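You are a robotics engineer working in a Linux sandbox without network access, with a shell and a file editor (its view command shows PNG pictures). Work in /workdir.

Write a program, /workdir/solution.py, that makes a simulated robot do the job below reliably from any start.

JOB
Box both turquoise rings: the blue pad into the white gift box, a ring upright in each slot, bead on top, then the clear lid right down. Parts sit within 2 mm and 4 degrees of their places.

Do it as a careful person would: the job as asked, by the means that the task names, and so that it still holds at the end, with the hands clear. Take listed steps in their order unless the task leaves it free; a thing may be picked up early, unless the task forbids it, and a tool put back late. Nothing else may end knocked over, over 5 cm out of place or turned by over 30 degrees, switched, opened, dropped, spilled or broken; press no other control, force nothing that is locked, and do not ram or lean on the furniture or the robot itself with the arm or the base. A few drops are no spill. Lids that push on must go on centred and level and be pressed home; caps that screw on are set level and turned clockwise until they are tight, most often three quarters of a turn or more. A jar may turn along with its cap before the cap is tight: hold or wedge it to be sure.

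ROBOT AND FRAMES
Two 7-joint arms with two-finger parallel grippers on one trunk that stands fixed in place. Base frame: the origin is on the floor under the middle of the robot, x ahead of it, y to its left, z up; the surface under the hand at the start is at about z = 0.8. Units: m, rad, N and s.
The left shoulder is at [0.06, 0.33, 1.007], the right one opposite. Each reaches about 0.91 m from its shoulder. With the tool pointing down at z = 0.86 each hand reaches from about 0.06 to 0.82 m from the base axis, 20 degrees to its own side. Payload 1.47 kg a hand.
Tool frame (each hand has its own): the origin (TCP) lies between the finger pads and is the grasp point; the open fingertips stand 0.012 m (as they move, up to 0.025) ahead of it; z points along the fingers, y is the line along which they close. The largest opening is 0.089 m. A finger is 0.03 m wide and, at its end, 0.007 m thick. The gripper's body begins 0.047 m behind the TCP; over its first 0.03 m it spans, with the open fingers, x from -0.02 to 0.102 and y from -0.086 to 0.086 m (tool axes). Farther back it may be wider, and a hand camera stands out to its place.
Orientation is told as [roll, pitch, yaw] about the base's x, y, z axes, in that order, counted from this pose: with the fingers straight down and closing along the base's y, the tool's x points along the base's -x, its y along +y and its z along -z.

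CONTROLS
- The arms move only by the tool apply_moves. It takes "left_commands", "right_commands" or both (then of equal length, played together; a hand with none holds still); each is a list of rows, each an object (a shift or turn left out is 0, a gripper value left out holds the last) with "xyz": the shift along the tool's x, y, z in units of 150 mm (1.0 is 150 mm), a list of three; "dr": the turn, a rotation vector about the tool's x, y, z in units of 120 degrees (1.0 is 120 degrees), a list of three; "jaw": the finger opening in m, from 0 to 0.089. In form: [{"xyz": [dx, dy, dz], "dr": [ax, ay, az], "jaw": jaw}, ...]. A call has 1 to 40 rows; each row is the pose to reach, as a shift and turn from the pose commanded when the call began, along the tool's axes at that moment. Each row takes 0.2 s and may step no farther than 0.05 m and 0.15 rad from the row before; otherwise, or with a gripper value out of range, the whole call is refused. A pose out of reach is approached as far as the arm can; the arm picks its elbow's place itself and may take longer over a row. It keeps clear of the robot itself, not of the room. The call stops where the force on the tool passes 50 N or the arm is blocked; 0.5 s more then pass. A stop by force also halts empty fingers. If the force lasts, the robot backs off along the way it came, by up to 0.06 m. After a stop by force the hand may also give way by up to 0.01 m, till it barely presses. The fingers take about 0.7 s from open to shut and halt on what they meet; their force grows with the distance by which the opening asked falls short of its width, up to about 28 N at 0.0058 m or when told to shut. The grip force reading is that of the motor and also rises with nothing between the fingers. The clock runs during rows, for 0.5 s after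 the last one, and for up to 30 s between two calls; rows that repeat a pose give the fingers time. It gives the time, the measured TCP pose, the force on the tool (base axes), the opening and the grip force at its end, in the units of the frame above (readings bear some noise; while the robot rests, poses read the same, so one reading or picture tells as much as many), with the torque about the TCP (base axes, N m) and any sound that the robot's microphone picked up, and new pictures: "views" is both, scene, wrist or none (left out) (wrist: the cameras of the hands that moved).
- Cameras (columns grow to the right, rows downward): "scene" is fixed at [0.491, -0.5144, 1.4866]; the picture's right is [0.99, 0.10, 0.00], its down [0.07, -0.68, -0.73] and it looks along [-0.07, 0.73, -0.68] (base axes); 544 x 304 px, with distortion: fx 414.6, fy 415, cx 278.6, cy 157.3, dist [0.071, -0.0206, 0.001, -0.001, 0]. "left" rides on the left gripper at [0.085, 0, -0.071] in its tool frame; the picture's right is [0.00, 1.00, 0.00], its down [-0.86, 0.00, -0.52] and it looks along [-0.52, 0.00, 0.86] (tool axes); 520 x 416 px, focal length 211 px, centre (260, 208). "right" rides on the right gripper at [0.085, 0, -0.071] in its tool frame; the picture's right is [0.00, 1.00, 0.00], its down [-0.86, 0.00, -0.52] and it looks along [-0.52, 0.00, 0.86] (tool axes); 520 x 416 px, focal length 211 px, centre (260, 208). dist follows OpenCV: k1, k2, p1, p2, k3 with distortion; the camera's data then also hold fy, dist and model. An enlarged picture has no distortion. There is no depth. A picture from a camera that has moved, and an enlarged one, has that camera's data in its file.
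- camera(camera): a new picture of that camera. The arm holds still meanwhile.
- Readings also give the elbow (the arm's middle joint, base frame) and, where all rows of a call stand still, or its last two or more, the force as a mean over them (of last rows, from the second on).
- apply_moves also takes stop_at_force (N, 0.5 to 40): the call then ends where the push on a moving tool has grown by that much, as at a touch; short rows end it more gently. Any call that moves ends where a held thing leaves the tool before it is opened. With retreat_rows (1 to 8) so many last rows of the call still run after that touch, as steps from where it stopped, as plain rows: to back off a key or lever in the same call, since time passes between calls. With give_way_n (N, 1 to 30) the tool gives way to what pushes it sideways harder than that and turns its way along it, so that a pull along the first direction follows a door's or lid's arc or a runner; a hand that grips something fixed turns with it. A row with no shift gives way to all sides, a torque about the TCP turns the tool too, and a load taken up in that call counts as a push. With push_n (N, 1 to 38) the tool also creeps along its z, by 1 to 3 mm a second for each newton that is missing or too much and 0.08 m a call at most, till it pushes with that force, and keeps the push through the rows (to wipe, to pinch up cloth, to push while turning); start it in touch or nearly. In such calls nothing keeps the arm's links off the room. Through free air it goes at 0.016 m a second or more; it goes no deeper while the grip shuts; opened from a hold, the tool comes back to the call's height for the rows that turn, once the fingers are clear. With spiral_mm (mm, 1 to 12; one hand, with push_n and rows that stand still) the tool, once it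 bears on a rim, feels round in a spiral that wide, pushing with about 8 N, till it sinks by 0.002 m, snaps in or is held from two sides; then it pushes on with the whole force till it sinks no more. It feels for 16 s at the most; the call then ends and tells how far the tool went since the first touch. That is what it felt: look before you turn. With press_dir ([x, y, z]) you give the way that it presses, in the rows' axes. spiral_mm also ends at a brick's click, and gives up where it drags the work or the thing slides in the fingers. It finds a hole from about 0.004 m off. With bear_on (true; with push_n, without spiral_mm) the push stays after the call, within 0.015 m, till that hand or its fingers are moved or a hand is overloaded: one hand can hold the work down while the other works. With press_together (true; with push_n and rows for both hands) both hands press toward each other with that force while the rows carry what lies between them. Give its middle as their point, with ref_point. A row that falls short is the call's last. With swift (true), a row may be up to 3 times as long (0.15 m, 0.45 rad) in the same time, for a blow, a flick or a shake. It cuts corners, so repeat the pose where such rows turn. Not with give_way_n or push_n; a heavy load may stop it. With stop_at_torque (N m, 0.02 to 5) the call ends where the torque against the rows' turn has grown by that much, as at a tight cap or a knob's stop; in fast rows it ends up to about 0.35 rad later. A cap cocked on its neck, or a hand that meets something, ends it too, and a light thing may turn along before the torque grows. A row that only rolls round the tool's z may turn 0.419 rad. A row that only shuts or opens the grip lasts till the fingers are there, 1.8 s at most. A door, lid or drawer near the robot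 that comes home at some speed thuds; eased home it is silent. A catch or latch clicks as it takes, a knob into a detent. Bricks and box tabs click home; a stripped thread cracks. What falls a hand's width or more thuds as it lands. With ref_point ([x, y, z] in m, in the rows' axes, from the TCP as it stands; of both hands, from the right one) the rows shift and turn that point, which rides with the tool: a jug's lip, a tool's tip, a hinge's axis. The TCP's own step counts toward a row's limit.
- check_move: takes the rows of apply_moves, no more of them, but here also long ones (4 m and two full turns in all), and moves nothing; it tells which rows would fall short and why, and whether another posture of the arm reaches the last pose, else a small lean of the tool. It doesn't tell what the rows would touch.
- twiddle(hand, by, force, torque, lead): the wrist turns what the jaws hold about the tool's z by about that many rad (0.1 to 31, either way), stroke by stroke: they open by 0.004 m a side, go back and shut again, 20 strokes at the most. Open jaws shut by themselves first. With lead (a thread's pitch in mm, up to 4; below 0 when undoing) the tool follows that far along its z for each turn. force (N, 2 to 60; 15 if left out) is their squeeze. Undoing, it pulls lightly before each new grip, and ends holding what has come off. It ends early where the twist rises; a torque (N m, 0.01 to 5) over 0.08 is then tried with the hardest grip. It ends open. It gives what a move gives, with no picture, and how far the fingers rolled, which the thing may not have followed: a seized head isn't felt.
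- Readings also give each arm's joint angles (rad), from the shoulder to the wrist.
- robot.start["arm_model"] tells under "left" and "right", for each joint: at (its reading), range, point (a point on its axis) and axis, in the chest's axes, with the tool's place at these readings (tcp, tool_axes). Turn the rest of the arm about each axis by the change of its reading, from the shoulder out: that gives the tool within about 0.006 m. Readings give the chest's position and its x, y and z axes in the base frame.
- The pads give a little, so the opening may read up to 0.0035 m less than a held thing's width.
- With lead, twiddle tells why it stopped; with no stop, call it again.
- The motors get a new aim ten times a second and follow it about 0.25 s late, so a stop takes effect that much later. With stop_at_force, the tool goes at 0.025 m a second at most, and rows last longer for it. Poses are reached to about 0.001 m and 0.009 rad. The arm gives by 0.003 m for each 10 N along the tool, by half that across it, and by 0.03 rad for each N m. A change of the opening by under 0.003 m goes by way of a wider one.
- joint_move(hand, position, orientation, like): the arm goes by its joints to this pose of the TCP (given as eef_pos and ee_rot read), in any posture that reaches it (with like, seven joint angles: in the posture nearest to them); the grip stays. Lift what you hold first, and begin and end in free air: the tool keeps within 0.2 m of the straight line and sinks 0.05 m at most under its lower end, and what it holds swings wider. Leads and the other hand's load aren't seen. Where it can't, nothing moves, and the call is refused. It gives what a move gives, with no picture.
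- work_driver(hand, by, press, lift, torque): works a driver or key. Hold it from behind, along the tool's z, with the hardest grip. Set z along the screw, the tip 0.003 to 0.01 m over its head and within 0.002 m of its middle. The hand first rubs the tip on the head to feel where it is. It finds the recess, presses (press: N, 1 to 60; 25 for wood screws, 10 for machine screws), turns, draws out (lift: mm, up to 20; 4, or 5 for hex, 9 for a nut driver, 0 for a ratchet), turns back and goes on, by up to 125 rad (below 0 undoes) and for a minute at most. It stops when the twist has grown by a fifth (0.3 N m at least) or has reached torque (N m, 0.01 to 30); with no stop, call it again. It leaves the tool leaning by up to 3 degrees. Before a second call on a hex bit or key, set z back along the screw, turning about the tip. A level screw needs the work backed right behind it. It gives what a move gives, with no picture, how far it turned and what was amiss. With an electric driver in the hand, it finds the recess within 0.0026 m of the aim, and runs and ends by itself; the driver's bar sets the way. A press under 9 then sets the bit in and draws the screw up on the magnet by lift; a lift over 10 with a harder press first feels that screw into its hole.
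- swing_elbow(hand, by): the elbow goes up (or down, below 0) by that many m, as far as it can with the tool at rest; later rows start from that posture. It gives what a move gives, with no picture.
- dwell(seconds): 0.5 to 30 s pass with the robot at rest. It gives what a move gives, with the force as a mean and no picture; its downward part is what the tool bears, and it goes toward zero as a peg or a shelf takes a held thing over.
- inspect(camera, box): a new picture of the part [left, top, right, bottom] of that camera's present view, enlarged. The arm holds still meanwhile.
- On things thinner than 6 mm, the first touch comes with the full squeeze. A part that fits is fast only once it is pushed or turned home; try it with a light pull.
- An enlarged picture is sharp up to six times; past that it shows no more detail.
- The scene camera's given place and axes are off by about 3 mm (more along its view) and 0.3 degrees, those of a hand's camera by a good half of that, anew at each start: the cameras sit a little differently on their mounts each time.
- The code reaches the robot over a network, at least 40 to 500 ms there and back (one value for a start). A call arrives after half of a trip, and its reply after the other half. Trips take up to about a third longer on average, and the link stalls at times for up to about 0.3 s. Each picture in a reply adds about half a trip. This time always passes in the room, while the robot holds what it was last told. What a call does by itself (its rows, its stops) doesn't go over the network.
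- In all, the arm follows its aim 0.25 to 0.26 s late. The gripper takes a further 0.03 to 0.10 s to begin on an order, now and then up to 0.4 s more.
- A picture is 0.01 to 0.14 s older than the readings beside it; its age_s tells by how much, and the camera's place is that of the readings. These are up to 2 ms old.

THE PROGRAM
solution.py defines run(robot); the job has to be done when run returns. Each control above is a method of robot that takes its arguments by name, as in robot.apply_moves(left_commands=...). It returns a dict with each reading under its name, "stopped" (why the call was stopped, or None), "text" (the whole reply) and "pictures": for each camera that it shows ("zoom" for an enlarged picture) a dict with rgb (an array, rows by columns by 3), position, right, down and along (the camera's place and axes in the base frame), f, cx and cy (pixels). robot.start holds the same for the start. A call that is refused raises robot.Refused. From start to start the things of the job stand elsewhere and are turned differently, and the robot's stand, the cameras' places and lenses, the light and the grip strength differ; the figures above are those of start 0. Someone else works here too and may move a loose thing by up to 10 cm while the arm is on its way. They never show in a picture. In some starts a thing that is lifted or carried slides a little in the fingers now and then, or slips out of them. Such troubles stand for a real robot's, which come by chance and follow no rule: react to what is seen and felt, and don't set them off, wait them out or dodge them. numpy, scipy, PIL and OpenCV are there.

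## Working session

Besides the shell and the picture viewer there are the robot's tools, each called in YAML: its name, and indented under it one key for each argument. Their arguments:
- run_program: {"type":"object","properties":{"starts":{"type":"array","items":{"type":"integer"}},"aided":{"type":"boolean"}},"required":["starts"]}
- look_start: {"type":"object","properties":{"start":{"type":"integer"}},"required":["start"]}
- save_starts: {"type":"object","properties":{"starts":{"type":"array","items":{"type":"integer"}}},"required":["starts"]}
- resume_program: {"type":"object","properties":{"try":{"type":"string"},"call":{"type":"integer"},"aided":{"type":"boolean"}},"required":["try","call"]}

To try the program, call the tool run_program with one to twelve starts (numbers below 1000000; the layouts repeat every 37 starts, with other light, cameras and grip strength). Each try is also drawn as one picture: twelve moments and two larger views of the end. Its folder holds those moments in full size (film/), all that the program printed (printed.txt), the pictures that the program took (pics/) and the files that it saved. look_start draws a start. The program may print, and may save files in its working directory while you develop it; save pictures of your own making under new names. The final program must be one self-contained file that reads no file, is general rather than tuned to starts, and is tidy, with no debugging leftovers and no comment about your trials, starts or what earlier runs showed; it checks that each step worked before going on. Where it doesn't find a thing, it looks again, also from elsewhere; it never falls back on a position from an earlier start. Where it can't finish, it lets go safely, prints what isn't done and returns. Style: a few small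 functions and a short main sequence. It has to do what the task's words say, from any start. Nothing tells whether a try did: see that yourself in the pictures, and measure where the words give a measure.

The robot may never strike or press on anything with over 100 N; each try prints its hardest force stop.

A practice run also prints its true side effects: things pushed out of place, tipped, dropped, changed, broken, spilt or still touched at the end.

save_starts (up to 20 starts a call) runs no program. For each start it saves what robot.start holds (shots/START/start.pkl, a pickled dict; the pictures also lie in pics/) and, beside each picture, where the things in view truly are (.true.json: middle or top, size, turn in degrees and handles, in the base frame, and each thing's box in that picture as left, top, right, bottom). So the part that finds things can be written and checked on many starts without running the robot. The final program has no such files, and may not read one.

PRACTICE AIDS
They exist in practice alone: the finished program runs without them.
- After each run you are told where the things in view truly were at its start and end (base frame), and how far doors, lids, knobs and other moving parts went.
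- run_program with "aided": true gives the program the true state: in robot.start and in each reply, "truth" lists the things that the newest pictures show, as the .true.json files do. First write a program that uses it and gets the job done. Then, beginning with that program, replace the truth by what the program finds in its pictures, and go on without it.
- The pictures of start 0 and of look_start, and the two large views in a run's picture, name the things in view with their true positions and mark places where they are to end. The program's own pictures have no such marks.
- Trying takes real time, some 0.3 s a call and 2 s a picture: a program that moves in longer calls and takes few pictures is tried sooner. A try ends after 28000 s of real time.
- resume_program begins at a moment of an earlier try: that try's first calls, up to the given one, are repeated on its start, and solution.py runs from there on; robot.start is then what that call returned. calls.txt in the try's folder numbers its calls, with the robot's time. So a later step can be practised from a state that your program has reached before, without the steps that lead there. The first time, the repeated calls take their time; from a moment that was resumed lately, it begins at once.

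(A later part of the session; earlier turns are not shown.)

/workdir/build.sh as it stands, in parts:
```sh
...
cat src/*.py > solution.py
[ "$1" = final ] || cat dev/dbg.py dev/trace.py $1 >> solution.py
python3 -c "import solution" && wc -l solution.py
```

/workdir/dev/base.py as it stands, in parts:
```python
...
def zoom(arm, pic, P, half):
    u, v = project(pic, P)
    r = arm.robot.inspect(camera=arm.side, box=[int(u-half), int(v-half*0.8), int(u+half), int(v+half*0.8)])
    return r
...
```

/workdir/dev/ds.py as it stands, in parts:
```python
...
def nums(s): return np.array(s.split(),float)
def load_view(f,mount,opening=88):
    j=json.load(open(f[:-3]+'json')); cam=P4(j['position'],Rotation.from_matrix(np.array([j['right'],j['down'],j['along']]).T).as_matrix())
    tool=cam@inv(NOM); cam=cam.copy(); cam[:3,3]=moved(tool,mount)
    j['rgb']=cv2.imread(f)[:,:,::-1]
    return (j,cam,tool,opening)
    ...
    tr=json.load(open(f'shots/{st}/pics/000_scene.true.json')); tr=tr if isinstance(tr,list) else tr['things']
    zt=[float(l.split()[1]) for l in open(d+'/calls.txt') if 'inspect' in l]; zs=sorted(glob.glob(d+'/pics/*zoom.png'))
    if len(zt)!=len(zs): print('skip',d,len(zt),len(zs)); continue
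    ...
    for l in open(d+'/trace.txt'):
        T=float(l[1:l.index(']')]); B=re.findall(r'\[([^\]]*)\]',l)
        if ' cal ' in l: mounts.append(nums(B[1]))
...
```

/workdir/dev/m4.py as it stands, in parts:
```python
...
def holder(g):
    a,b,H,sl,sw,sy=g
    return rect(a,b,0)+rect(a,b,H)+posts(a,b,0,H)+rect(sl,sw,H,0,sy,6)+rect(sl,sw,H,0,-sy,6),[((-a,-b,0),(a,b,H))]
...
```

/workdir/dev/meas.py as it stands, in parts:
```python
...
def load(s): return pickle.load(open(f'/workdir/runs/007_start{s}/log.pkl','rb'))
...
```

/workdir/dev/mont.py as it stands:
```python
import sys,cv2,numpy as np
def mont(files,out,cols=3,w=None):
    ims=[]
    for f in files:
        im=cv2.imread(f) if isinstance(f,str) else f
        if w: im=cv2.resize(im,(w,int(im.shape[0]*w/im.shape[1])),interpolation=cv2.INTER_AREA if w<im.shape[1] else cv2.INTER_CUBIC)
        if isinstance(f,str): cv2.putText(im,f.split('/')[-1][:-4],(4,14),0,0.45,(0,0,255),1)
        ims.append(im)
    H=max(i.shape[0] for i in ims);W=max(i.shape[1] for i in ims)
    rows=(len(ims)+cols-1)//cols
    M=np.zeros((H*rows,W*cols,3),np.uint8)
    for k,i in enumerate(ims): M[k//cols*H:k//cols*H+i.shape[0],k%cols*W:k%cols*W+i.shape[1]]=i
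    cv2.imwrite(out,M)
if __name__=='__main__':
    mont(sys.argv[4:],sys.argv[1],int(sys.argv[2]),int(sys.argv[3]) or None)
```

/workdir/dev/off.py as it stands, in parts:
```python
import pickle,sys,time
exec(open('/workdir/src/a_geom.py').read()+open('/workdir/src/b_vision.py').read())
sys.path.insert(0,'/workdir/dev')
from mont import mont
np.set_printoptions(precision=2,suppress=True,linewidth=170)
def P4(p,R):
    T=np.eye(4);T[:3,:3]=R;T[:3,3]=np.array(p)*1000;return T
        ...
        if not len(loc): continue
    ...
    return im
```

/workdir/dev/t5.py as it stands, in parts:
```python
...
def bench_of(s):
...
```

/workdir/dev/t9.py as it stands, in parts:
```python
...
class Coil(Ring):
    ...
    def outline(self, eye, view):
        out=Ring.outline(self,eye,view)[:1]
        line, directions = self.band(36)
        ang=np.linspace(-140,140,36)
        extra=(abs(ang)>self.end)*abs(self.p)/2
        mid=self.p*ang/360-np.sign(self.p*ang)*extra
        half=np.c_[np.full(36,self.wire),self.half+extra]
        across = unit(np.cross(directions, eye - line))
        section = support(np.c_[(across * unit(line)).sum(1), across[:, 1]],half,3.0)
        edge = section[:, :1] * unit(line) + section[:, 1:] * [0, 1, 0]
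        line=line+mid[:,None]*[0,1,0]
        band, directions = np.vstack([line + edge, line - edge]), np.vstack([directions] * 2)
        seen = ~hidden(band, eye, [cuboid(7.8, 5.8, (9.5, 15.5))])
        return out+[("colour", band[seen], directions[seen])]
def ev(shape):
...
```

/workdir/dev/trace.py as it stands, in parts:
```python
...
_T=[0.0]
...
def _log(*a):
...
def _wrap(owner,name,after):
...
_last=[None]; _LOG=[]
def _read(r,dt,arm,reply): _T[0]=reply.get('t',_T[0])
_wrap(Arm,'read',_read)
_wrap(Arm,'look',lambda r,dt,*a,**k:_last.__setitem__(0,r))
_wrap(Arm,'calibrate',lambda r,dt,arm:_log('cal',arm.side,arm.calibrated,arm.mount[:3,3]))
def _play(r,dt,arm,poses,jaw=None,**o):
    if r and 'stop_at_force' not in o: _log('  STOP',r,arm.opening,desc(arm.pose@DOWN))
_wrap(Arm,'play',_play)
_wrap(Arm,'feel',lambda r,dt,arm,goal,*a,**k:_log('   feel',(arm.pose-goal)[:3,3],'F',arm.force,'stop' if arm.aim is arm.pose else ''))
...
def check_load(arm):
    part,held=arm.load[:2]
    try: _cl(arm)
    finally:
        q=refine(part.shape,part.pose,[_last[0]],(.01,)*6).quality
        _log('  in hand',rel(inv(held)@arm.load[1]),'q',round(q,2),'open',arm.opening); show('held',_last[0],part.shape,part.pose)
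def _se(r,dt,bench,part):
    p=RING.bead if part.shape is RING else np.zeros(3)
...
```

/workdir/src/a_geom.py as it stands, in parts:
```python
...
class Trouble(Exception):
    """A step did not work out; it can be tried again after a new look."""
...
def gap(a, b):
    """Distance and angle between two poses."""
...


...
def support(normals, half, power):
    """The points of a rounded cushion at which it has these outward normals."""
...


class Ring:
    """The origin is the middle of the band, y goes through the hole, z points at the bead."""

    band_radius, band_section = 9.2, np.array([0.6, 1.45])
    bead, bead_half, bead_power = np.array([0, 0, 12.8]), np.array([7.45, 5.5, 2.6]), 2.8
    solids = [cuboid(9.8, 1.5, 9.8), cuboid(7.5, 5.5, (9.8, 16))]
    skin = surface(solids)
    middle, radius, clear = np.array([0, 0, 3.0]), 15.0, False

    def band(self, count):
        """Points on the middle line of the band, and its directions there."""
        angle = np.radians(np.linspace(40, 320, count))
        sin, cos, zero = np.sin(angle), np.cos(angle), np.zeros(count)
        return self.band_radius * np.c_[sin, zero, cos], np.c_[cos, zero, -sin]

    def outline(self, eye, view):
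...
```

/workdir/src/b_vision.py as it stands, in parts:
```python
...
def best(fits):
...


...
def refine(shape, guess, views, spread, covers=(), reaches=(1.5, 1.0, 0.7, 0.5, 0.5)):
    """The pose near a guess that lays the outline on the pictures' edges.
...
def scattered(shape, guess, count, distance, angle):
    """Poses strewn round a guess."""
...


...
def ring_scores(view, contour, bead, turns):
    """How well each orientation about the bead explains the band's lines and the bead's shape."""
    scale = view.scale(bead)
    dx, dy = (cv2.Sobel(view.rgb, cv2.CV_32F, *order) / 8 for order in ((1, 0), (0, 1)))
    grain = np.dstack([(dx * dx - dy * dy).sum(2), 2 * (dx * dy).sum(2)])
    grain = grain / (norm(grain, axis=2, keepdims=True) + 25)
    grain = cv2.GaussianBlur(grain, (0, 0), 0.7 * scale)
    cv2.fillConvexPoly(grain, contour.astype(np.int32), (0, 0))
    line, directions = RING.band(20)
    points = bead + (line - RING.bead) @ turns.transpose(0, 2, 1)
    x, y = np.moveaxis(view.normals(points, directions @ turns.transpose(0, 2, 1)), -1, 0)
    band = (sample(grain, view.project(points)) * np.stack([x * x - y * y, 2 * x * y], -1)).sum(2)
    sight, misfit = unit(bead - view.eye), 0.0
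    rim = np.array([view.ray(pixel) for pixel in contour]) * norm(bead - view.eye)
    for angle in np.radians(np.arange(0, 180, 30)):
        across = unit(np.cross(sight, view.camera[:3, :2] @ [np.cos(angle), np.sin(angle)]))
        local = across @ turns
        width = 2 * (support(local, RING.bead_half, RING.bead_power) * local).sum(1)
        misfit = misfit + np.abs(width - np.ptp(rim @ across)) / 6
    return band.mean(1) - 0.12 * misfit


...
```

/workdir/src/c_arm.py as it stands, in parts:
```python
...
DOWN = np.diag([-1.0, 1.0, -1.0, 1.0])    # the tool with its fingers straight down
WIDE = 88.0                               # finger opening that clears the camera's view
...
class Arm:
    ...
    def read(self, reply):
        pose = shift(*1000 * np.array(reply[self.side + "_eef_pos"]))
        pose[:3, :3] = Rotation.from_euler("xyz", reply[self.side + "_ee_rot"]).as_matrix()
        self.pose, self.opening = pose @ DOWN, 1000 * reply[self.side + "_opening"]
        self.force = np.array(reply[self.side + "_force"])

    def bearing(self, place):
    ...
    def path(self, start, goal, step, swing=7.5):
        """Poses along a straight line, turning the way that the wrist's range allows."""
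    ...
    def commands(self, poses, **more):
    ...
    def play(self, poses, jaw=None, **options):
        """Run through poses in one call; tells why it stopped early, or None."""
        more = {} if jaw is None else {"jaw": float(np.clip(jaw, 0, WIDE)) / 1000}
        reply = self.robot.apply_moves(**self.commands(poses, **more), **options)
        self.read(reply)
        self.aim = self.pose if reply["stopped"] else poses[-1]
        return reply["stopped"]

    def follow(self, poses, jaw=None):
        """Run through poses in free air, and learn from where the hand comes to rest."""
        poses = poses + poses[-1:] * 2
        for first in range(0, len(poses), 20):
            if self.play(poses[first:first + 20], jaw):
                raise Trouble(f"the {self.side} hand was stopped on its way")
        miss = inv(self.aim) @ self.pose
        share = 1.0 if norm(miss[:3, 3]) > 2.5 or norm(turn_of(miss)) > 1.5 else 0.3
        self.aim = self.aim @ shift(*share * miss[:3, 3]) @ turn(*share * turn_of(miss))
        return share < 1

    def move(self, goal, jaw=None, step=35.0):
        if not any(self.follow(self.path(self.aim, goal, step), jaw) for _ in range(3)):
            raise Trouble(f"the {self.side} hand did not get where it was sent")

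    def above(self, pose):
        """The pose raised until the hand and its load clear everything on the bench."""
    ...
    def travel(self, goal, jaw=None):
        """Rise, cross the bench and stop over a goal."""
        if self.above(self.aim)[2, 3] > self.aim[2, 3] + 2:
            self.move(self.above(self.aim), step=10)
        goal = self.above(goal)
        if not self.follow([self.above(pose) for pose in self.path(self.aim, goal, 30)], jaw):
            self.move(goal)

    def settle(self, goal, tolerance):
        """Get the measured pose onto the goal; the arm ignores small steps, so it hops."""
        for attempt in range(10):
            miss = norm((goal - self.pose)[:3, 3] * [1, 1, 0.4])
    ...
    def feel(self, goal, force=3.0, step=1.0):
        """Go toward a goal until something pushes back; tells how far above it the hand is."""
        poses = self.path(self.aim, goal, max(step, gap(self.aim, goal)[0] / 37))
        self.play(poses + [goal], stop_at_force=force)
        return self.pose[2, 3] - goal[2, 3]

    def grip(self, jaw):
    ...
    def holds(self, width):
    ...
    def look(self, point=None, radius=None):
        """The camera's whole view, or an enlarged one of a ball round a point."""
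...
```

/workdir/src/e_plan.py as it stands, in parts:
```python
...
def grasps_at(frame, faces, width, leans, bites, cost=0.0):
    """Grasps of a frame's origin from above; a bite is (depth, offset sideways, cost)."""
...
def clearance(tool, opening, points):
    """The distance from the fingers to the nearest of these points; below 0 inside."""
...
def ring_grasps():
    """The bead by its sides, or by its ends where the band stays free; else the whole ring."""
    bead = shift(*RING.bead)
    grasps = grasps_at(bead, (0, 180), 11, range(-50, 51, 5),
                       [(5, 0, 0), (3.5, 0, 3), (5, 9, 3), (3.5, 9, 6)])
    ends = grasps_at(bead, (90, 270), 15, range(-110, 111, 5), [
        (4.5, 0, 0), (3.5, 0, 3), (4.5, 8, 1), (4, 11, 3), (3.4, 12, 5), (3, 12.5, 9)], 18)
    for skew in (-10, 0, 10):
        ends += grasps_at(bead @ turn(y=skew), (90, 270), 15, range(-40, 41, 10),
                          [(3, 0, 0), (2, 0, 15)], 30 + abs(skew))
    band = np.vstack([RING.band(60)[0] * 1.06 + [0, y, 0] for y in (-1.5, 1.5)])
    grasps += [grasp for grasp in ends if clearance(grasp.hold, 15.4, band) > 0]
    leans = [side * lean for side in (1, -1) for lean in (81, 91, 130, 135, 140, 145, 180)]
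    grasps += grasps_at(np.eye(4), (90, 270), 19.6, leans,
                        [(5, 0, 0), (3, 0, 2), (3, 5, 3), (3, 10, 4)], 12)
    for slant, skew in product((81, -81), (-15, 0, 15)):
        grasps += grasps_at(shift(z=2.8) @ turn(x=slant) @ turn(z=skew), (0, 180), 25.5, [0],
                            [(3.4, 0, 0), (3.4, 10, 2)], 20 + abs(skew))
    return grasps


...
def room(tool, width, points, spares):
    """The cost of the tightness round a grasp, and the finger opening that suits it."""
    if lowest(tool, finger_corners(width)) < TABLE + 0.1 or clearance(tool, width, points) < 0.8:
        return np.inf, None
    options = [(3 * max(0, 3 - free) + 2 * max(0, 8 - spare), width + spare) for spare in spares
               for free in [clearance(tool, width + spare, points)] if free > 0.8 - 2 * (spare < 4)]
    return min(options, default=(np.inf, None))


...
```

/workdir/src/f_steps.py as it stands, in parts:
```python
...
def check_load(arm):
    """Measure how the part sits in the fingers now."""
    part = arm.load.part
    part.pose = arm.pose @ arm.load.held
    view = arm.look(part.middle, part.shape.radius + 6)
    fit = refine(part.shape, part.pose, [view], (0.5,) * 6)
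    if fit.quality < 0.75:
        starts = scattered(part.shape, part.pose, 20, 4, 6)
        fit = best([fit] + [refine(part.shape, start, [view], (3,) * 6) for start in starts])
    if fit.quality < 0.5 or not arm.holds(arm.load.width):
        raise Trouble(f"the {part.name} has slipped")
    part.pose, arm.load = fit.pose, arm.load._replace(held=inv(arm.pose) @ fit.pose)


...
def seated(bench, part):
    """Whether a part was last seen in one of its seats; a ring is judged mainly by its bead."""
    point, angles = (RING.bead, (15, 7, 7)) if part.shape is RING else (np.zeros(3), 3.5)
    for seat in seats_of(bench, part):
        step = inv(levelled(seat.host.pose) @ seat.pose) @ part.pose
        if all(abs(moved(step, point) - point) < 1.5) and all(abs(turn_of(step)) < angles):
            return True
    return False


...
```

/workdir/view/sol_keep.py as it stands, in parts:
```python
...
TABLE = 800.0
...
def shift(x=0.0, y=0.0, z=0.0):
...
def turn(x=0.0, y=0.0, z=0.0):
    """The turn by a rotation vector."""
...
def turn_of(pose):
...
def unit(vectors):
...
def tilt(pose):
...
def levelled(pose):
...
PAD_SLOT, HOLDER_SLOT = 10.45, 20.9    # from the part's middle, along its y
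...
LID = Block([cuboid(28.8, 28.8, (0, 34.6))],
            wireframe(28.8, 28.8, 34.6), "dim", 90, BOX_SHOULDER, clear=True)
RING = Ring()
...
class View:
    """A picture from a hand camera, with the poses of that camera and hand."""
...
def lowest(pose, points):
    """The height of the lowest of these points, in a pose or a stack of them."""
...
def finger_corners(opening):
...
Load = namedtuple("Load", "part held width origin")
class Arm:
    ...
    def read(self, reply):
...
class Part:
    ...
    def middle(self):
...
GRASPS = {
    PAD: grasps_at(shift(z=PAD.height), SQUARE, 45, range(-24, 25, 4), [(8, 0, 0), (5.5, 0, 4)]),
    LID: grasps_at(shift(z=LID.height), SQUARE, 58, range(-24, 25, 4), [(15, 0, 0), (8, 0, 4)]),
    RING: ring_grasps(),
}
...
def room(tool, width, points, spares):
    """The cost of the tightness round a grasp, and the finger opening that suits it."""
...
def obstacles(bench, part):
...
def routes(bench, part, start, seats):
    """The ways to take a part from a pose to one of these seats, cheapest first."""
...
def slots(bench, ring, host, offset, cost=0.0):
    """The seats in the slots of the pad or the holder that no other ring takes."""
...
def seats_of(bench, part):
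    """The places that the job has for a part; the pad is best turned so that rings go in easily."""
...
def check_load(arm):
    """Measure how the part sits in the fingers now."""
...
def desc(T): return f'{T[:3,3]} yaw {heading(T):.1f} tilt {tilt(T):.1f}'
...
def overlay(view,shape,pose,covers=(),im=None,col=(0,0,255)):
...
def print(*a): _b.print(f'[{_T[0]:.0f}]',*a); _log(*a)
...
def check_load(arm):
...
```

```bash
cd /workdir && sed -n '1,/\[314\] ROUTE/p' runs/016_start5/trace.txt | grep -v -e 'fit box' -e settle | cut -c1-170 | sed 's/  */ /g'; ls runs/016_start5 | grep ov | tr '\n' ' '
```

```text
[8] cal right True [ 85.24 -0.71 -67.59]
[9] fit pad [453.09 58.59 800.11] yaw -80.7 tilt 0.5 q 0.98 1 0.6s
[9] fit holder [496.9 -26.45 800.3 ] yaw 80.4 tilt 0.0 q 0.95 1 1.0s
[9] fit lid [ 450.96 -175.31 799.66] yaw 78.9 tilt 1.8 q 0.93 1 0.0s
[23] fit ring [514.11 -4.61 810.45] yaw 174.4 tilt 21.1 [511.15 -8.13 822.39] q 0.96 2.0s
[30] fit ring [ 416.63 -105.45 810.09] yaw 50.1 tilt 0.0 [ 416.62 -105.45 822.89] q 0.89 1.9s
[42] cal left True [ 84.01 0.2 -70.63]
[48] fit pad [452.2 58.03 799.9 ] yaw -80.8 tilt 0.4 q 0.93 2 0.2s
[54] ROUTE pad left to box cost 8.0 w 45 gc 0.0 open 53 ['(tw134 ln4 st419)', '(tw25 ln3 st588)'] 0.0s
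[59] fit pad [452.04 58.58 799.67] yaw -80.8 tilt 0.3 q 1.0 1 0.1s
[64] feel [ 0.38 -0.01 0.46] F [ 0.2 0. -0.5] 
[65] feel [-0.02 0.09 0.36] F [ 0.1 -0.3 0.6] 
[67] took pad 44.3
[73] in hand [ 0.09 0. -0.13] [-0.03 0.03 -0.02] q 0.98 open 44.3
[77] feel [0.06 0. 0.63] F [1.2 0.1 0.9] 
[80] feel [ 0.06 0. -0.47] F [-0.3 0.4 0. ] 
[89] fit pad [667.06 33.24 804.12] yaw 179.2 tilt 0.1 q 0.88 2 1.7s
[89] SEATED pad [-0.14 -0.05 0.07] [-0.08 -0. -0. ]
[89] ROUTE first ring left to pad cost 76.6 w 15 gc 55 open 23 ['(tw124 ln4 st475)', '(tw115 ln22 st610)'] 0.6s
[98] feel [ 0.27 -0.63 0.5 ] F [-0.4 0.6 0.3] 
[100] feel [ 0.17 -0.63 0.6 ] F [0.3 0.5 1.3] 
[104] took first ring 14.3
[105] STOP stopped in row 3 (left hand): the held thing left the tool; the commanded pose is now the measured one 9.4 [510.7 -8.3 859.3] yaw 87.2 tilt 4.3
[105] Trouble: the left hand was stopped on its way
[114] fit pad [667.13 33.12 804.1 ] yaw 179.2 tilt 0.0 q 0.89 2 1.7s
[114] SEATED pad [-0.05 -0.05 0.09] [-0. 0.04 -0.04]
[127] fit ring [ 416.66 -105.46 809.71] yaw 49.0 tilt 0.0 [ 416.66 -105.46 822.51] q 0.95 1.8s
[139] ROUTE second ring left to pad cost 3.1 w 11 gc 0.0 open 19 ['(tw99 ln5 st498)', '(tw24 ln4 st581)'] 0.1s
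[147] feel [-0.41 -0.33 -0.45] F [ 0. 0. -0.3] 
[149] feel [-0.61 -0.43 -0.15] F [-0.2 0.8 0.4] 
[154] took second ring 10.7
[159] in hand [ 0.02 -0.23 0.06] [-0.13 -0.03 0.09] q 0.86 open 10.7
[159] fit pad [667.84 33.44 803.64] yaw 179.2 tilt 0.3 q 1.0 1 0.1s
[164] feel [-0.21 -0.33 -0.44] F [-1. 0.5 0.2] 
[174] feel [-0.11 -0.03 2.66] F [-0.2 -0.1 0.9] stop
[183] fit pad [667.34 33.41 804.16] yaw 179.2 tilt 0.2 q 0.85 2 1.6s
[183] fit ring [667.98 43.76 822.68] yaw 1.3 tilt 0.0 [667.98 43.76 835.48] q 0.96 1.8s
[183] SEATED second ring [ 0.5 -0.09 0.21] [-0. 0. 2.06]
[203] fit ring [487.96 30.05 804.02] yaw 159.1 tilt 81.0 [483.45 18.24 806.01] q 0.84 1.7s
[203] ROUTE first ring left to None cost 100.7 w 19.6 gc 14 open 27.6 ['(tw104 ln0 st451)', '(tw120 ln0 st513)'] 3.2s
[215] feel [-0.01 0.88 -0.35] F [ 0.5 0. -0.6] 
[217] feel [0.19 0.68 0.15] F [ 0.5 0.7 -0.3] 
[221] took first ring 19.599999999999998
[225] in hand [0.03 0.42 0.23] [ 0.18 -0.1 -0.1 ] q 0.94 open 19.599999999999998
[231] feel [-0.4 0.17 -0.33] F [ 0.1 -0.5 -0.3] 
[236] feel [ 0.4 -0.03 2.17] F [-0.2 -0.1 0.1] stop
[245] fit ring [565.21 33.37 804.07] yaw -0.2 tilt 81.0 [565.16 20.73 806.07] q 0.88 1.8s
[253] ROUTE first ring right to ring holder cost 86.3 w 15 gc 27 open 23 ['(tw124 ln51 st453)', '(tw47 ln30 st357)'] 0.2s
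[263] feel [0.09 0.64 0.96] F [-0.2 0.7 0. ] 
[265] feel [-0.11 0.54 0.66] F [-0.2 0.5 0.3] 
[270] took first ring 15.8
[278] in hand [ 0.02 -0.04 -0.02] [0.01 0.03 0.02] q 0.88 open 15.8
[278] fit holder [495.95 -26.97 800.24] yaw 80.4 tilt 0.0 q 0.89 1 1.1s
[284] feel [-0.48 0.28 0.57] F [-0.5 -0.6 -0.8] 
[298] feel [-0.28 -0.42 0.07] F [0.6 0.6 0.5] stop
[307] fit ring [475.38 -23.65 816.6 ] yaw 80.8 tilt 0.0 [475.38 -23.65 829.4 ] q 0.95 2.0s
[314] ROUTE first ring left to pad cost 20.2 w 11 gc 0.0 open 19 ['(tw121 ln4 st490)', '(tw26 ln4 st590)'] 1.2s
ov001_pad.jpg ov002_holder.jpg ov003_box.jpg ov004_lid.jpg ov005_ring.jpg ov006_ring.jpg ov007_ring.jpg ov008_ring.jpg ov009_pad.jpg ov010_box.jpg ov011_pad.jpg ov012_held.jpg ov013_box.jpg ov014_box.jpg ov015_pad.jpg ov016_hover.jpg ov017_box.jpg ov018_pad.jpg ov019_ring.jpg ov020_ring.jpg ov021_box.jpg ov022_hover.jpg ov023_held.jpg ov024_pad.jpg ov025_pad.jpg ov026_ring.jpg ov027_ring.jpg ov028_ring.jpg ov029_ring.jpg ov030_hover.jpg ov031_held.jpg ov032_ring.jpg ov033_ring.jpg ov034_hover.jpg ov035_held.jpg ov036_holder.jpg ov037_ring.jpg ov038_ring.jpg ov039_hover.jpg ov040_held.jpg ov041_pad.jpg ov042_pad.jpg ov043_ring.jpg ov044_ring.jpg ov045_pad.jpg ov046_ring.jpg ov047_ring.jpg ov048_lid.jpg ov049_lid.jpg ov050_held.jpg ov051_box.jpg ov052_box.jpg ov053_lid.jpg 
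```

```bash
cd /workdir && cat dev/t5.py; python3 - <<'E'
import json
for s in range(37):
    tr=json.load(open(f'/workdir/shots/{s}/pics/000_scene.true.json')); tr=tr if isinstance(tr,list) else tr['things']
    print(s,[(t['tilt'],t['centre'][2]) for t in tr if t['name']=='turquoise ring'],end=' | ')
E
```

```text
import json,pickle,time,sys
exec(''.join(open(f'/workdir/src/{n}.py').read() for n in('a_geom','b_vision','c_arm','d_bench','e_plan','f_steps')))
np.set_printoptions(precision=1,suppress=True,linewidth=170)
Arm.reaches=lambda s,p:True
Bench.use=lambda s,a:a
class R: pass
def bench_of(s):
    r=R(); r.start=pickle.load(open(f'shots/{s}/start.pkl','rb')); b=Bench(r); th={}
    for c in ['scene','left','right']:
        for t in json.load(open(f'shots/{s}/pics/000_{c}.true.json'))['things']: th[(t['name'],tuple(t['centre']))]=t
    k=0
    for t in th.values():
        x,y,z=np.array(t['centre'])*1000
        p={'gift box':b.box,'slotted pad':b.pad,'clear lid':b.lid,'ring holder':b.holder}.get(t['name'])
        if p: p.pose=shift(x,y,800.3)@turn(z=t['yaw'])
        elif t['name']=='turquoise ring':
            b.rings[k].pose=shift(x,y,z)@turn(z=t['yaw'])@turn(x=t.get('tilt',0))@shift(z=-3); k+=1
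            if t.get('tilt',0)>70: b.rings[k-1].pose[2,3]=803.5
    return b
def sim(b):
    out=[]
    for part in [b.pad,*b.rings,b.lid]:
        for _ in range(4):
            if seated(b,part): break
            try: r=choose(b,part,seats_of(b,part))
            except Trouble as e: out.append('FAIL '+part.name); break
            e=[p@r.grasp.hold for p in(part.pose,place_of(r.seat))]
            out.append(f"{part.name[:3]}>{r.seat.host.name[:3] if r.seat.host else 'tab'}:{r.arm.side[0]}w{r.grasp.width:.0f}c{r.cost-r.seat.cost:.0f}l{180-tilt(e[0]):.0f}/{180-tilt(e[1]):.0f}")
            part.pose=shift(z=-r.seat.drop)@place_of(r.seat)
            if 100<tilt(part.pose)<110: part.pose=shift(z=-5.2)@part.pose@turn(x=-24*np.sign(part.pose[2,1]))
    return ' '.join(out)
if __name__=='__main__':
  for s in range(37):
    b=bench_of(s)
    if any(p.pose is None for p in b.parts): print(s,'missing'); continue
    t=time.time(); print(s,sim(b),f'{time.time()-t:.0f}s',flush=True)
0 [(0, 0.813), (0, 0.813)] | 1 [(0, 0.813), (0, 0.813)] | 2 [(0, 0.813), (0, 0.813)] | 3 [(0, 0.813), (0, 0.813)] | 4 [(0, 0.813), (0, 0.82)] | 5 [(0, 0.813), (20, 0.813)] | 6 [(0, 0.813), (0, 0.813)] | 7 [(0, 0.813), (0, 0.813)] | 8 [(0, 0.82), (0, 0.813)] | 9 [(81, 0.804), (0, 0.82)] | 10 [(0, 0.813), (0, 0.813)] | 11 [(0, 0.813), (0, 0.813)] | 12 [(0, 0.813), (0, 0.813)] | 13 [(0, 0.813), (0, 0.813)] | 14 [(0, 0.813), (0, 0.813)] | 15 [(0, 0.813), (0, 0.813)] | 16 [(0, 0.813), (0, 0.813)] | 17 [(0, 0.82), (0, 0.813)] | 18 [(0, 0.813), (0, 0.813)] | 19 [(0, 0.813), (0, 0.813)] | 20 [(0, 0.813), (0, 0.813)] | 21 [(0, 0.813), (0, 0.813)] | 22 [(0, 0.813), (81, 0.804)] | 23 [(0, 0.813), (0, 0.813)] | 24 [(0, 0.813), (81, 0.804)] | 25 [(0, 0.813), (0, 0.813)] | 26 [(0, 0.813), (0, 0.813)] | 27 [(0,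 0.813), (0, 0.813)] | 28 [(0, 0.813), (0, 0.813)] | 29 [(0, 0.813), (0, 0.813)] | 30 [(0, 0.813), (0, 0.813)] | 31 [(0, 0.813), (0, 0.813)] | 32 [(0, 0.82), (0, 0.813)] | 33 [(0, 0.813), (0, 0.813)] | 34 [(0, 0.813), (0, 0.813)] | 35 [(0, 0.813), (0, 0.813)] | 36 [(0, 0.813), (0, 0.813)] | 
```

```bash
cd /workdir && python3 dev/mont.py view/a.png 3 500 runs/016_start5/ov005_ring.jpg runs/016_start5/ov006_ring.jpg runs/016_start5/ov016_hover.jpg && cat > dev/t11.py <<'E'
exec(open('/workdir/dev/t5.py').read().split("if __name__")[0])
b=bench_of(5)
ring=min(b.rings,key=lambda r:norm(r.middle[:2]-(514,-5)))
bead=np.array([511.15,-8.13,822.39]); o=np.array([514.11,-4.61,810.45]); z=unit(bead-o)
x=np.array([np.cos(np.radians(174.4)),np.sin(np.radians(174.4)),0]); x[2]=-(x[:2]@z[:2])/z[2]; x=unit(x)
ring.pose=shift(*o); ring.pose[:3,:3]=np.c_[x,np.cross(z,x),z]; print(turn_of(inv(levelled(ring.pose))@ring.pose))
b.holder.pose=shift(496.9,-26.45,800.3)@turn(z=80.4)
b.pad.pose=shift(667,33,804)@turn(z=179.2)
pts=obstacles(b,ring)
for g in GRASPS[RING]:
    c,op=room(ring.pose@g.hold,g.width,pts,(12,8,5))
    if op: print((g.width,g.cost,round(c,1),op,round(180-tilt(ring.pose@g.hold))),end=' ')
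print()
hs=slots(b,ring,b.holder,HOLDER_SLOT,20)
for name,seats in(('pad',seats_of(b,ring)),('holder',hs)):
    for r,_ in zip(routes(b,ring,ring.pose,seats),range(4)): print(name,round(r.cost),r.grasp.width,r.grasp.cost,r.arm.side,r.opening)
E
python3 dev/t11.py
```

```text
[-17.2  12.2   1.8]
(15, 55, np.float64(6.1), 23, 13) (15, 55, np.float64(5.5), 23, 4) (15, 55, np.float64(5.5), 23, 4) (15, 55, np.float64(6.1), 23, 13) 
pad 76 15 55 left 23
pad 80 15 55 left 23
pad 81 15 55 left 23
pad 83 15 55 left 23
holder 91 15 55 right 23
holder 92 15 55 right 23
holder 92 15 55 left 23
holder 92 15 55 left 23
```

View /workdir/view/a.png

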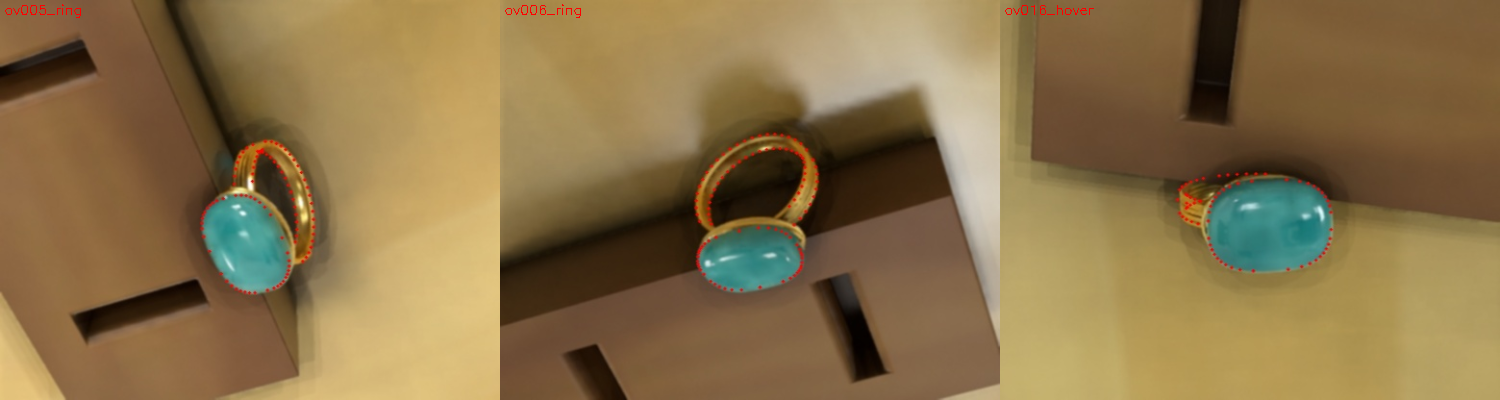

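```bash
cd /workdir && cp -r src dev/src_016 && python3 - <<'E'
def sub(f,a,b):
    s=open(f).read(); assert s.count(a)==1,(f,a,s.count(a)); open(f,'w').write(s.replace(a,b))
sub('src/a_geom.py','''    band_radius, band_section = 9.2, np.array([0.6, 1.45])
''','''    band_radius, wire = 9.2, 0.95
''')
sub('src/a_geom.py','''        """Points on the middle line of the band, and its directions there."""
        angle = np.radians(np.linspace(40, 320, count))
        sin, cos, zero = np.sin(angle), np.cos(angle), np.zeros(count)
        return self.band_radius * np.c_[sin, zero, cos], np.c_[cos, zero, -sin]
''','''        """Points on the middle line of the band, its directions and its half section there.

        The band is a coil of wire, three turns wide at the foot and four toward the bead.
        """
        angle = np.linspace(-140, 140, count)
        fourth = np.sign(angle) * (abs(angle) > 85)
        sin, cos = np.sin(np.radians(angle)), np.cos(np.radians(angle))
        line = -np.c_[self.band_radius * sin, self.wire * (fourth / 2 - angle / 360),
                      self.band_radius * cos]
        half = self.wire * np.c_[np.full(count, 0.6), (3 + abs(fourth)) / 2]
        return line, np.c_[-cos, np.zeros(count), sin], half
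''')
sub('src/a_geom.py','''        line, directions = self.band(36)
        across = unit(np.cross(directions, eye - line))
        section = np.c_[(across * unit(line)).sum(1), across[:, 1]]
        section = support(section, self.band_section, 3.0)
''','''        line, directions, half = self.band(36)
        across = unit(np.cross(directions, eye - line))
        section = support(np.c_[(across * unit(line)).sum(1), across[:, 1]], half, 3.0)
''')
sub('src/b_vision.py','line, directions = RING.band(20)','line, directions, _ = RING.band(20)')
sub('src/e_plan.py','''    band = np.vstack([RING.band(60)[0] * 1.06 + [0, y, 0] for y in (-1.5, 1.5)])
''','''    for skew in (-15, 15):
        grasps += grasps_at(bead @ turn(x=skew), (0, 180), 11, range(-30, 31, 10), [(3, 0, 0)], 35)
    band = np.vstack([RING.band(60)[0] * [1.06, 0, 1.06] + [0, y, 0] for y in (-1.5, 1.5)])
''')
# arm
sub('src/c_arm.py','''        """Run through poses in one call; tells why it stopped early, or None."""
        more = {} if jaw is None else {"jaw": float(np.clip(jaw, 0, WIDE)) / 1000}
        reply = self.robot.apply_moves(**self.commands(poses, **more), **options)
        self.read(reply)
        self.aim = self.pose if reply["stopped"] else poses[-1]
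        return reply["stopped"]

    def follow(self, poses, jaw=None):
        """Run through poses in free air, and learn from where the hand comes to rest."""
        poses = poses + poses[-1:] * 2
        for first in range(0, len(poses), 20):
            if self.play(poses[first:first + 20], jaw):
                raise Trouble(f"the {self.side} hand was stopped on its way")
        miss = inv(self.aim) @ self.pose
''','''        """Run through poses in one call; tells if it was "stopped" or fell "short", or None."""
        more = {} if jaw is None else {"jaw": float(np.clip(jaw, 0, WIDE)) / 1000}
        reply = self.robot.apply_moves(**self.commands(poses, **more), **options)
        self.read(reply)
        end = "stopped" if reply["stopped"] else "short" if "out of reach" in reply["text"] else None
        self.aim = self.pose if end else poses[-1]
        return end

    def follow(self, poses, jaw=None):
        """Run through poses in free air; tells whether the hand came to rest at the last."""
        poses = poses + poses[-1:] * 2
        for first in range(0, len(poses), 20):
            end = self.play(poses[first:first + 20], jaw)
            if end == "stopped":
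                raise Trouble(f"the {self.side} hand met something or lost its load")
            if end:
                break
        miss = inv(poses[-1]) @ self.pose
''')
sub('src/c_arm.py','''        share = 1.0 if norm(miss[:3, 3]) > 2.5 or norm(turn_of(miss)) > 1.5 else 0.3
        self.aim = self.aim @ shift(*share * miss[:3, 3]) @ turn(*share * turn_of(miss))
        return share < 1

    def move(self, goal, jaw=None, step=35.0):
        if not any(self.follow(self.path(self.aim, goal, step), jaw) for _ in range(3)):
            raise Trouble(f"the {self.side} hand did not get where it was sent")
''','''        there = norm(miss[:3, 3]) < 2.5 and norm(turn_of(miss)) < 1.5
        share = 0.3 if there and not end else 1.0
        self.aim = poses[-1] @ shift(*share * miss[:3, 3]) @ turn(*share * turn_of(miss))
        return there

    def raise_elbow(self):
        """With the elbow on top, the joints stay far from their ends."""
        self.read(self.robot.swing_elbow(hand=self.side, by=0.3))

    def move(self, goal, jaw=None, step=35.0):
        for _ in range(3):
            if self.follow(self.path(self.aim, goal, step), jaw):
                return
            self.raise_elbow()
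        if gap(self.pose, goal)[0] > 6 or gap(self.pose, goal)[1] > 4:
            raise Trouble(f"the {self.side} hand did not get where it was sent")
''')
sub('src/c_arm.py','''        goal = self.above(goal)
        if not self.follow([self.above(pose) for pose in self.path(self.aim, goal, 30)], jaw):
            self.move(goal)
''','''        goal = self.above(goal)
        self.raise_elbow()
        there = self.follow([self.above(pose) for pose in self.path(self.aim, goal, 30)], jaw)
        self.raise_elbow()
        if not there:
            self.move(goal, jaw)
''')
sub('src/c_arm.py','''        """Go toward a goal until something pushes back; tells how far above it the hand is."""
        poses = self.path(self.aim, goal, max(step, gap(self.aim, goal)[0] / 37))
        self.play(poses + [goal], stop_at_force=force)
        return self.pose[2, 3] - goal[2, 3]
''','''        """Go toward a goal until something pushes back; tells how far above it that was."""
        poses = self.path(self.aim, goal, max(step, gap(self.aim, goal)[0] / 37))
        ended = self.play(poses + [goal], stop_at_force=force)
        return self.pose[2, 3] - goal[2, 3] if ended else 0.0
''')
sub('src/c_arm.py','''        self.force = np.array(reply[self.side + "_force"])
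''','')
# steps
sub('src/f_steps.py','''    """Measure how the part sits in the fingers now."""
    part = arm.load.part
    part.pose = arm.pose @ arm.load.held
    view = arm.look(part.middle, part.shape.radius + 6)
    fit = refine(part.shape, part.pose, [view], (0.5,) * 6)
    if fit.quality < 0.75:
        starts = scattered(part.shape, part.pose, 20, 4, 6)
        fit = best([fit] + [refine(part.shape, start, [view], (3,) * 6) for start in starts])
    if fit.quality < 0.5 or not arm.holds(arm.load.width):
''','''    """Measure how the part sits in the fingers now: it may have slid down or swung."""
    part, held, width, _ = arm.load
    part.pose = arm.pose @ held
    view = arm.look(part.middle, part.shape.radius + 8)
    fit = refine(part.shape, part.pose, [view], (0.5,) * 6)
    if fit.quality < 0.8:
        starts = [shift(z=-drop) @ arm.pose @ turn(y=swing) @ held
                  for drop, swing in product(range(0, 13, 2), range(-8, 9, 4))]
        fits = [refine(part.shape, start, [view], (2, 2, 2, 3, 3, 3))
                for start in starts + scattered(part.shape, part.pose, 20, 4, 6)]
        fit = best([fit] + [other for other in fits
                            if abs((inv(arm.pose) @ other.pose @ inv(held))[1, 3]) < 1.5])
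    if fit.quality < 0.5 or not arm.holds(width):
''')
sub('src/f_steps.py','(RING.bead, (15, 7, 7))','(RING.bead, (15, 10, 3.8))')
sub('dev/trace.py','''def _read(r,dt,arm,reply): _T[0]=reply.get('t',_T[0])
''','''_truth={}
def _read(r,dt,arm,reply):
    _T[0]=reply.get('t',_T[0]); arm.force=np.array(reply[arm.side+'_force']); arm.joints=np.array(reply[arm.side+'_joint angles']); arm.reply=reply
''')
sub('dev/trace.py','''    if r and 'stop_at_force' not in o: _log('  STOP',r,arm.opening,desc(arm.pose@DOWN))
''','''    if r=='short': _log('  STOP short',[l for l in arm.reply['text'].split('\\n') if 'out of reach' in l],arm.joints)
    elif r and 'stop_at_force' not in o: _log('  STOP',arm.reply['stopped'][:90],arm.opening,desc(arm.pose@DOWN))
    if abs(arm.joints[0])>2.2: _log('  STOP? joints',arm.side,arm.joints)
''')
sub('dev/trace.py','''        q=refine(part.shape,part.pose,[_last[0]],(.01,)*6).quality
''','''        q=refine(part.shape,part.pose,[_last[0]],(.01,)*6).quality
        if q<.8 or gap(held,arm.load[1])[0]>1.5: v=_last[0]; pickle.dump((NAMES[part.shape],dict(rgb=v.raw,f=v.focal,cx=v.centre[0]+.5,cy=v.centre[1]+.5),v.camera,v.tool,v.opening,held),open(f'held{_T[0]:.0f}.pkl','wb'))
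''')
sub('dev/trace.py','''_wrap(Arm,'read',_read)
''','''_wrap(Arm,'read',_read)
_wrap(View,'__init__',lambda r,dt,v,pic,*a:setattr(v,'raw',pic['rgb']))
''')
E
python3 - <<'E'
exec(open('/workdir/dev/t9.py').read().split("class Coil")[0]+"def ev"+open('/workdir/dev/t9.py').read().split("def ev")[1].split("if __name__")[0])
print(ev(RING))
E
python3 dev/t11.py | tail -9; grep -n "inspect" runs/016_start11/calls.txt | awk '$2>378 && $2<416'
```

```text
holder yaw -0.4±0.5 q 0.995 tilt 0.7 | pad yaw -0.0±1.0 q 0.913 tilt 0.9 | table yaw +0.2±0.6 q 0.938 tilt 0.4
(15, 55, np.float64(6.1), 23, 13) (15, 55, np.float64(5.5), 23, 4) (15, 55, np.float64(5.5), 23, 4) (15, 55, np.float64(6.1), 23, 13) 
pad 76 15 55 left 23
pad 80 15 55 left 23
pad 81 15 55 left 23
pad 83 15 55 left 23
holder 91 15 55 right 23
holder 92 15 55 right 23
holder 92 15 55 left 23
holder 92 15 55 left 23
174:174 381.5 s inspect
175:175 382.8 s inspect
180:180 392.5 s inspect
181:181 393.9 s inspect
186:186 403.5 s inspect
187:187 404.7 s inspect
192:192 414.3 s inspect
193:193 415.6 s inspect
```

```bash
cd /workdir && python3 - <<'E'
def sub(f,a,b):
    s=open(f).read(); assert s.count(a)==1,(f,a,s.count(a)); open(f,'w').write(s.replace(a,b))
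sub('src/e_plan.py','''range(-30, 31, 10), [(3, 0, 0)], 35)''','''range(-30, 31, 5),
                            [(3, 0, 0), (2.2, 0, 6)], 35)''')
E
python3 dev/t11.py | tail -9; grep cal runs/016_start11/trace.txt; ls runs/016_start11/pics | tail -24 | tr '\n' ' '
cat > dev/t12.py <<'E'
exec(open('/workdir/dev/ds.py').read().split("if __name__")[0])
exec(''.join(open(f'/workdir/src/{n}.py').read() for n in('c_arm','d_bench','e_plan','f_steps')))
d='runs/016_start11'
zt=[float(l.split()[1]) for l in open(d+'/calls.txt') if 'inspect' in l]; zs=sorted(glob.glob(d+'/pics/*zoom.png'))
m=[nums(re.findall(r'\[([^\]]*)\]',l)[1]) for l in open(d+'/trace.txt') if 'cal right' in l][0]
class A: pass
ims=[]
for T in(381.5,392.5,403.5,414.3):
    v=View(*load_view(zs[zt.index(T)],m,57.9))
    for g in [g for g in GRASPS[LID] if g.cost==0 and abs(180-tilt(g.hold)-4)<1 and abs(tilt(v.tool@inv(g.hold)))<6][:1]:
        a=A(); p=Part('lid',LID); a.pose=v.tool; a.load=Load(p,inv(g.hold),58,None); a.look=lambda *x:v; a.holds=lambda w:True
        t=time.time(); check_load(a); s=g.hold@a.load.held
        print(T,s[:3,3],turn_of(s),refine(LID,p.pose,[v],(.01,)*6).quality,time.time()-t); ims.append(overlay(v,LID,p.pose))
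mont(ims,'view/a.png',2,500)
E
python3 dev/t12.py
```

```text
(15, 55, np.float64(6.1), 23, 13) (15, 55, np.float64(5.5), 23, 4) (15, 55, np.float64(5.5), 23, 4) (15, 55, np.float64(6.1), 23, 13) 
pad 76 15 55 left 23
pad 80 15 55 left 23
pad 81 15 55 left 23
pad 83 15 55 left 23
holder 91 15 55 right 23
holder 92 15 55 right 23
holder 92 15 55 left 23
holder 92 15 55 left 23
[11] cal right True [ 83.59  -0.41 -69.15]
[45] cal left True [ 83.56   0.51 -68.87]
195_zoom.json 195_zoom.png 200_zoom.json 200_zoom.png 208_zoom.json 208_zoom.png 209_zoom.json 209_zoom.png 215_zoom.json 215_zoom.png 216_zoom.json 216_zoom.png 221_zoom.json 221_zoom.png 222_zoom.json 222_zoom.png 228_zoom.json 228_zoom.png 229_zoom.json 229_zoom.png 240_zoom.json 240_zoom.png 242_zoom.json 242_zoom.png 381.5 [-0.72  0.15 -6.68] [0.1  0.43 0.01] 0.8571428571428571 1.5709774494171143
392.5 [-0.71  0.14 -6.75] [0.09 0.43 0.04] 0.9747899159663865 1.7805523872375488
403.5 [-0.63  0.15 -6.77] [0.13 0.39 0.04] 0.9831932773109243 1.7808570861816406
414.3 [-0.67  0.18 -6.68] [0.23 0.43 0.01] 0.9831932773109243 1.7694876194000244
```

```bash
cd /workdir && python3 - <<'E'
def sub(f,a,b):
    s=open(f).read(); assert s.count(a)==1,(f,a,s.count(a)); open(f,'w').write(s.replace(a,b))
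sub('src/e_plan.py','''    if lowest(tool, finger_corners(width)) < TABLE + 0.1 or clearance(tool, width, points) < 0.8:
        return np.inf, None
    options = [(3 * max(0, 3 - free) + 2 * max(0, 8 - spare), width + spare) for spare in spares
               for free in [clearance(tool, width + spare, points)] if free > 0.8 - 2 * (spare < 4)]
    return min(options, default=(np.inf, None))
''','''    shut, options = clearance(tool, width, points), [(np.inf, None)]
    if lowest(tool, finger_corners(width)) > TABLE + 0.1 and shut > 0.3:
        for spare in spares:
            free = clearance(tool, width + spare, points)
            if free > (0.8 if spare > 4 else -1.2):
                cost = 3 * max(0, 3 - free) + 2 * max(0, 8 - spare) + 40 * max(0, 0.8 - shut)
                options.append((cost, width + spare))
    return min(options)
''')
E
python3 dev/t11.py | tail -9; time python3 dev/t5.py
```

```text
(15, 55, np.float64(6.1), 23, 13) (15, 55, np.float64(5.5), 23, 4) (15, 55, np.float64(5.5), 23, 4) (15, 55, np.float64(6.1), 23, 13) 
pad 76 15 55 left 23
pad 80 15 55 left 23
pad 81 15 55 left 23
pad 83 15 55 left 23
holder 91 15 55 right 23
holder 92 15 55 right 23
holder 92 15 55 left 23
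holder 92 15 55 left 23
0 pad>box:lw45c1l0/0 fir>pad:lw11c0l0/0 sec>pad:lw11c16l0/0 lid>box:rw58c4l8/8 1s
1 pad>box:lw45c1l0/0 fir>pad:lw11c2l0/0 sec>pad:lw11c16l0/0 lid>box:lw58c1l0/0 1s
2 pad>box:lw45c0l0/0 fir>pad:lw11c0l0/0 sec>pad:rw15c20l0/0 lid>box:rw58c1l0/0 2s
3 pad>box:rw45c1l0/0 fir>pad:rw11c2l0/0 sec>pad:rw11c16l0/0 lid>box:rw58c0l0/0 1s
4 pad>box:rw45c5l8/8 fir>pad:rw11c0l0/0 sec>pad:rw11c15l0/0 lid>box:rw58c1l0/0 1s
5 pad>box:lw45c4l4/4 fir>pad:lw11c3l5/5 sec>pad:lw11c26l21/5 lid>box:lw58c4l4/4 1s
6 pad>box:lw45c7l8/8 fir>pad:lw11c7l10/10 sec>pad:lw11c20l10/10 lid>box:rw58c12l24/24 1s
7 pad>box:lw45c0l0/0 fir>pad:lw11c1l0/0 sec>pad:lw11c15l0/0 lid>box:rw58c3l4/4 2s
8 pad>box:lw45c0l0/0 fir>pad:lw11c1l0/0 sec>pad:lw11c15l0/0 lid>box:rw58c9l16/16 1s
9 pad>box:rw45c3l4/4 fir>rin:rw15c50l51/30 fir>pad:rw11c1l0/0 sec>pad:rw11c15l0/0 lid>box:rw58c1l0/0 1s
10 pad>box:rw45c0l0/0 fir>pad:rw11c0l0/0 sec>pad:rw11c15l0/0 lid>box:rw58c1l0/0 1s
11 pad>box:lw45c16l16/16 fir>pad:rw11c3l5/5 sec>pad:rw11c21l10/10 lid>box:rw58c3l4/4 1s
12 pad>box:rw45c5l8/8 fir>pad:rw11c1l0/0 sec>pad:rw11c18l5/5 lid>box:rw58c1l0/0 1s
13 pad>box:rw45c8l8/8 fir>pad:rw11c6l10/10 sec>pad:lw11c29l25/25 lid>box:rw58c7l12/12 1s
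14 pad>box:rw45c2l0/0 fir>pad:rw11c2l0/0 sec>pad:rw11c17l5/5 lid>box:rw58c2l0/0 1s
15 pad>box:rw45c1l0/0 fir>pad:lw11c1l0/0 sec>pad:rw11c15l0/0 lid>box:rw58c1l0/0 0s
16 pad>box:rw45c4l4/4 fir>pad:rw11c3l5/5 sec>pad:rw11c27l20/20 lid>box:rw58c4l4/4 1s
17 pad>box:lw45c5l4/4 fir>pad:lw11c3l5/5 sec>pad:lw11c20l10/10 lid>box:rw58c8l16/16 1s
18 pad>box:lw45c11l8/8 fir>pad:lw11c8l10/10 sec>pad:lw11c23l15/15 lid>box:rw58c11l24/24 1s
19 pad>box:rw45c1l0/0 fir>pad:rw11c1l0/0 sec>pad:rw11c23l0/0 lid>box:rw58c1l0/0 1s
20 pad>box:lw45c5l4/4 fir>pad:lw11c4l5/5 sec>pad:lw11c19l5/5 lid>box:lw58c3l4/4 1s
21 pad>box:rw45c6l8/8 fir>pad:rw11c5l10/10 sec>pad:rw11c21l10/10 lid>box:lw58c5l8/8 0s
22 pad>box:lw45c3l4/4 fir>pad:lw11c3l5/5 sec>tab:lw20c16l0/0 sec>rin:lw15c49l51/30 sec>pad:lw11c19l5/5 lid>box:lw58c3l4/4 5s
23 pad>box:lw45c6l8/8 fir>pad:rw11c1l0/0 sec>pad:lw11c15l0/0 lid>box:rw58c1l0/0 2s
24 pad>box:rw45c4l4/4 fir>pad:rw11c4l5/5 sec>tab:rw20c21l0/0 sec>rin:rw15c49l51/30 sec>pad:rw11c19l5/5 lid>box:rw58c4l4/4 4s
25 pad>box:lw45c1l0/0 fir>pad:lw11c1l0/0 sec>pad:lw11c15l0/0 lid>box:lw58c1l0/0 1s
26 pad>box:lw45c2l0/0 fir>pad:lw11c3l0/0 sec>pad:lw11c19l0/0 lid>box:rw58c7l12/12 1s
27 pad>box:rw45c8l8/8 fir>pad:rw11c6l10/10 sec>pad:rw11c22l10/10 lid>box:rw58c6l12/12 1s
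28 pad>box:lw45c1l0/0 fir>pad:rw11c1l0/0 sec>pad:lw11c16l0/0 lid>box:rw58c1l0/0 1s
29 pad>box:rw45c1l0/0 fir>pad:rw11c1l0/0 sec>pad:rw11c17l0/0 lid>box:rw58c1l0/0 1s
30 pad>box:rw45c6l4/4 fir>pad:rw11c5l5/5 sec>pad:rw11c20l10/10 lid>box:rw58c5l8/8 1s
31 pad>box:rw45c13l16/16 fir>pad:rw11c12l10/10 sec>pad:rw15c28l15/15 lid>box:rw58c7l12/12 1s
32 pad>box:rw45c3l4/4 fir>pad:rw11c3l5/5 sec>pad:rw11c18l5/5 lid>box:rw58c3l4/4 1s
33 pad>box:lw45c1l0/0 fir>pad:lw11c1l0/0 sec>pad:lw11c16l0/0 lid>box:lw58c3l4/4 1s
34 pad>box:rw45c1l0/0 fir>pad:lw11c1l0/0 sec>pad:lw11c15l0/0 lid>box:rw58c1l0/0 2s
35 pad>box:rw45c1l0/0 fir>pad:rw11c1l0/0 sec>pad:rw11c22l10/10 lid>box:rw58c1l0/0 1s
36 pad>box:lw45c1l0/0 fir>pad:lw11c1l0/0 sec>pad:lw11c16l0/0 lid>box:lw58c11l24/24 1s
real	0m45.850s
user	0m45.520s
sys	0m0.160s
```

```bash
cd /workdir && cat >> dev/t11.py <<'E'
for g in GRASPS[RING]:
    t=ring.pose@g.hold
    if g.width==11 and g.cost>=35 and 180-tilt(t)<7: print(g.cost,round(180-tilt(t),1),lowest(t,finger_corners(11)),clearance(t,11,pts),clearance(t,19,pts))
E
python3 dev/t11.py | tail -n +11
```

```text
35 3.5 818.1944460889349 -0.06626772381350321 -0.30669053227837395
41 3.5 818.9929784383908 0.733732276186565 0.49330946772169426
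35 3.2 818.2990360349565 -0.02062586087817664 -0.28710585833108127
41 3.2 819.0978060831858 0.7793741391218916 0.512894141668987
35 3.2 818.2990360349565 -0.020625860878290325 -0.28710585833119495
41 3.2 819.0978060831858 0.7793741391217779 0.5128941416688733
35 3.5 818.1944460889349 -0.0662677238136169 -0.30669053227837395
41 3.5 818.9929784383908 0.7337322761864513 0.49330946772169426
```

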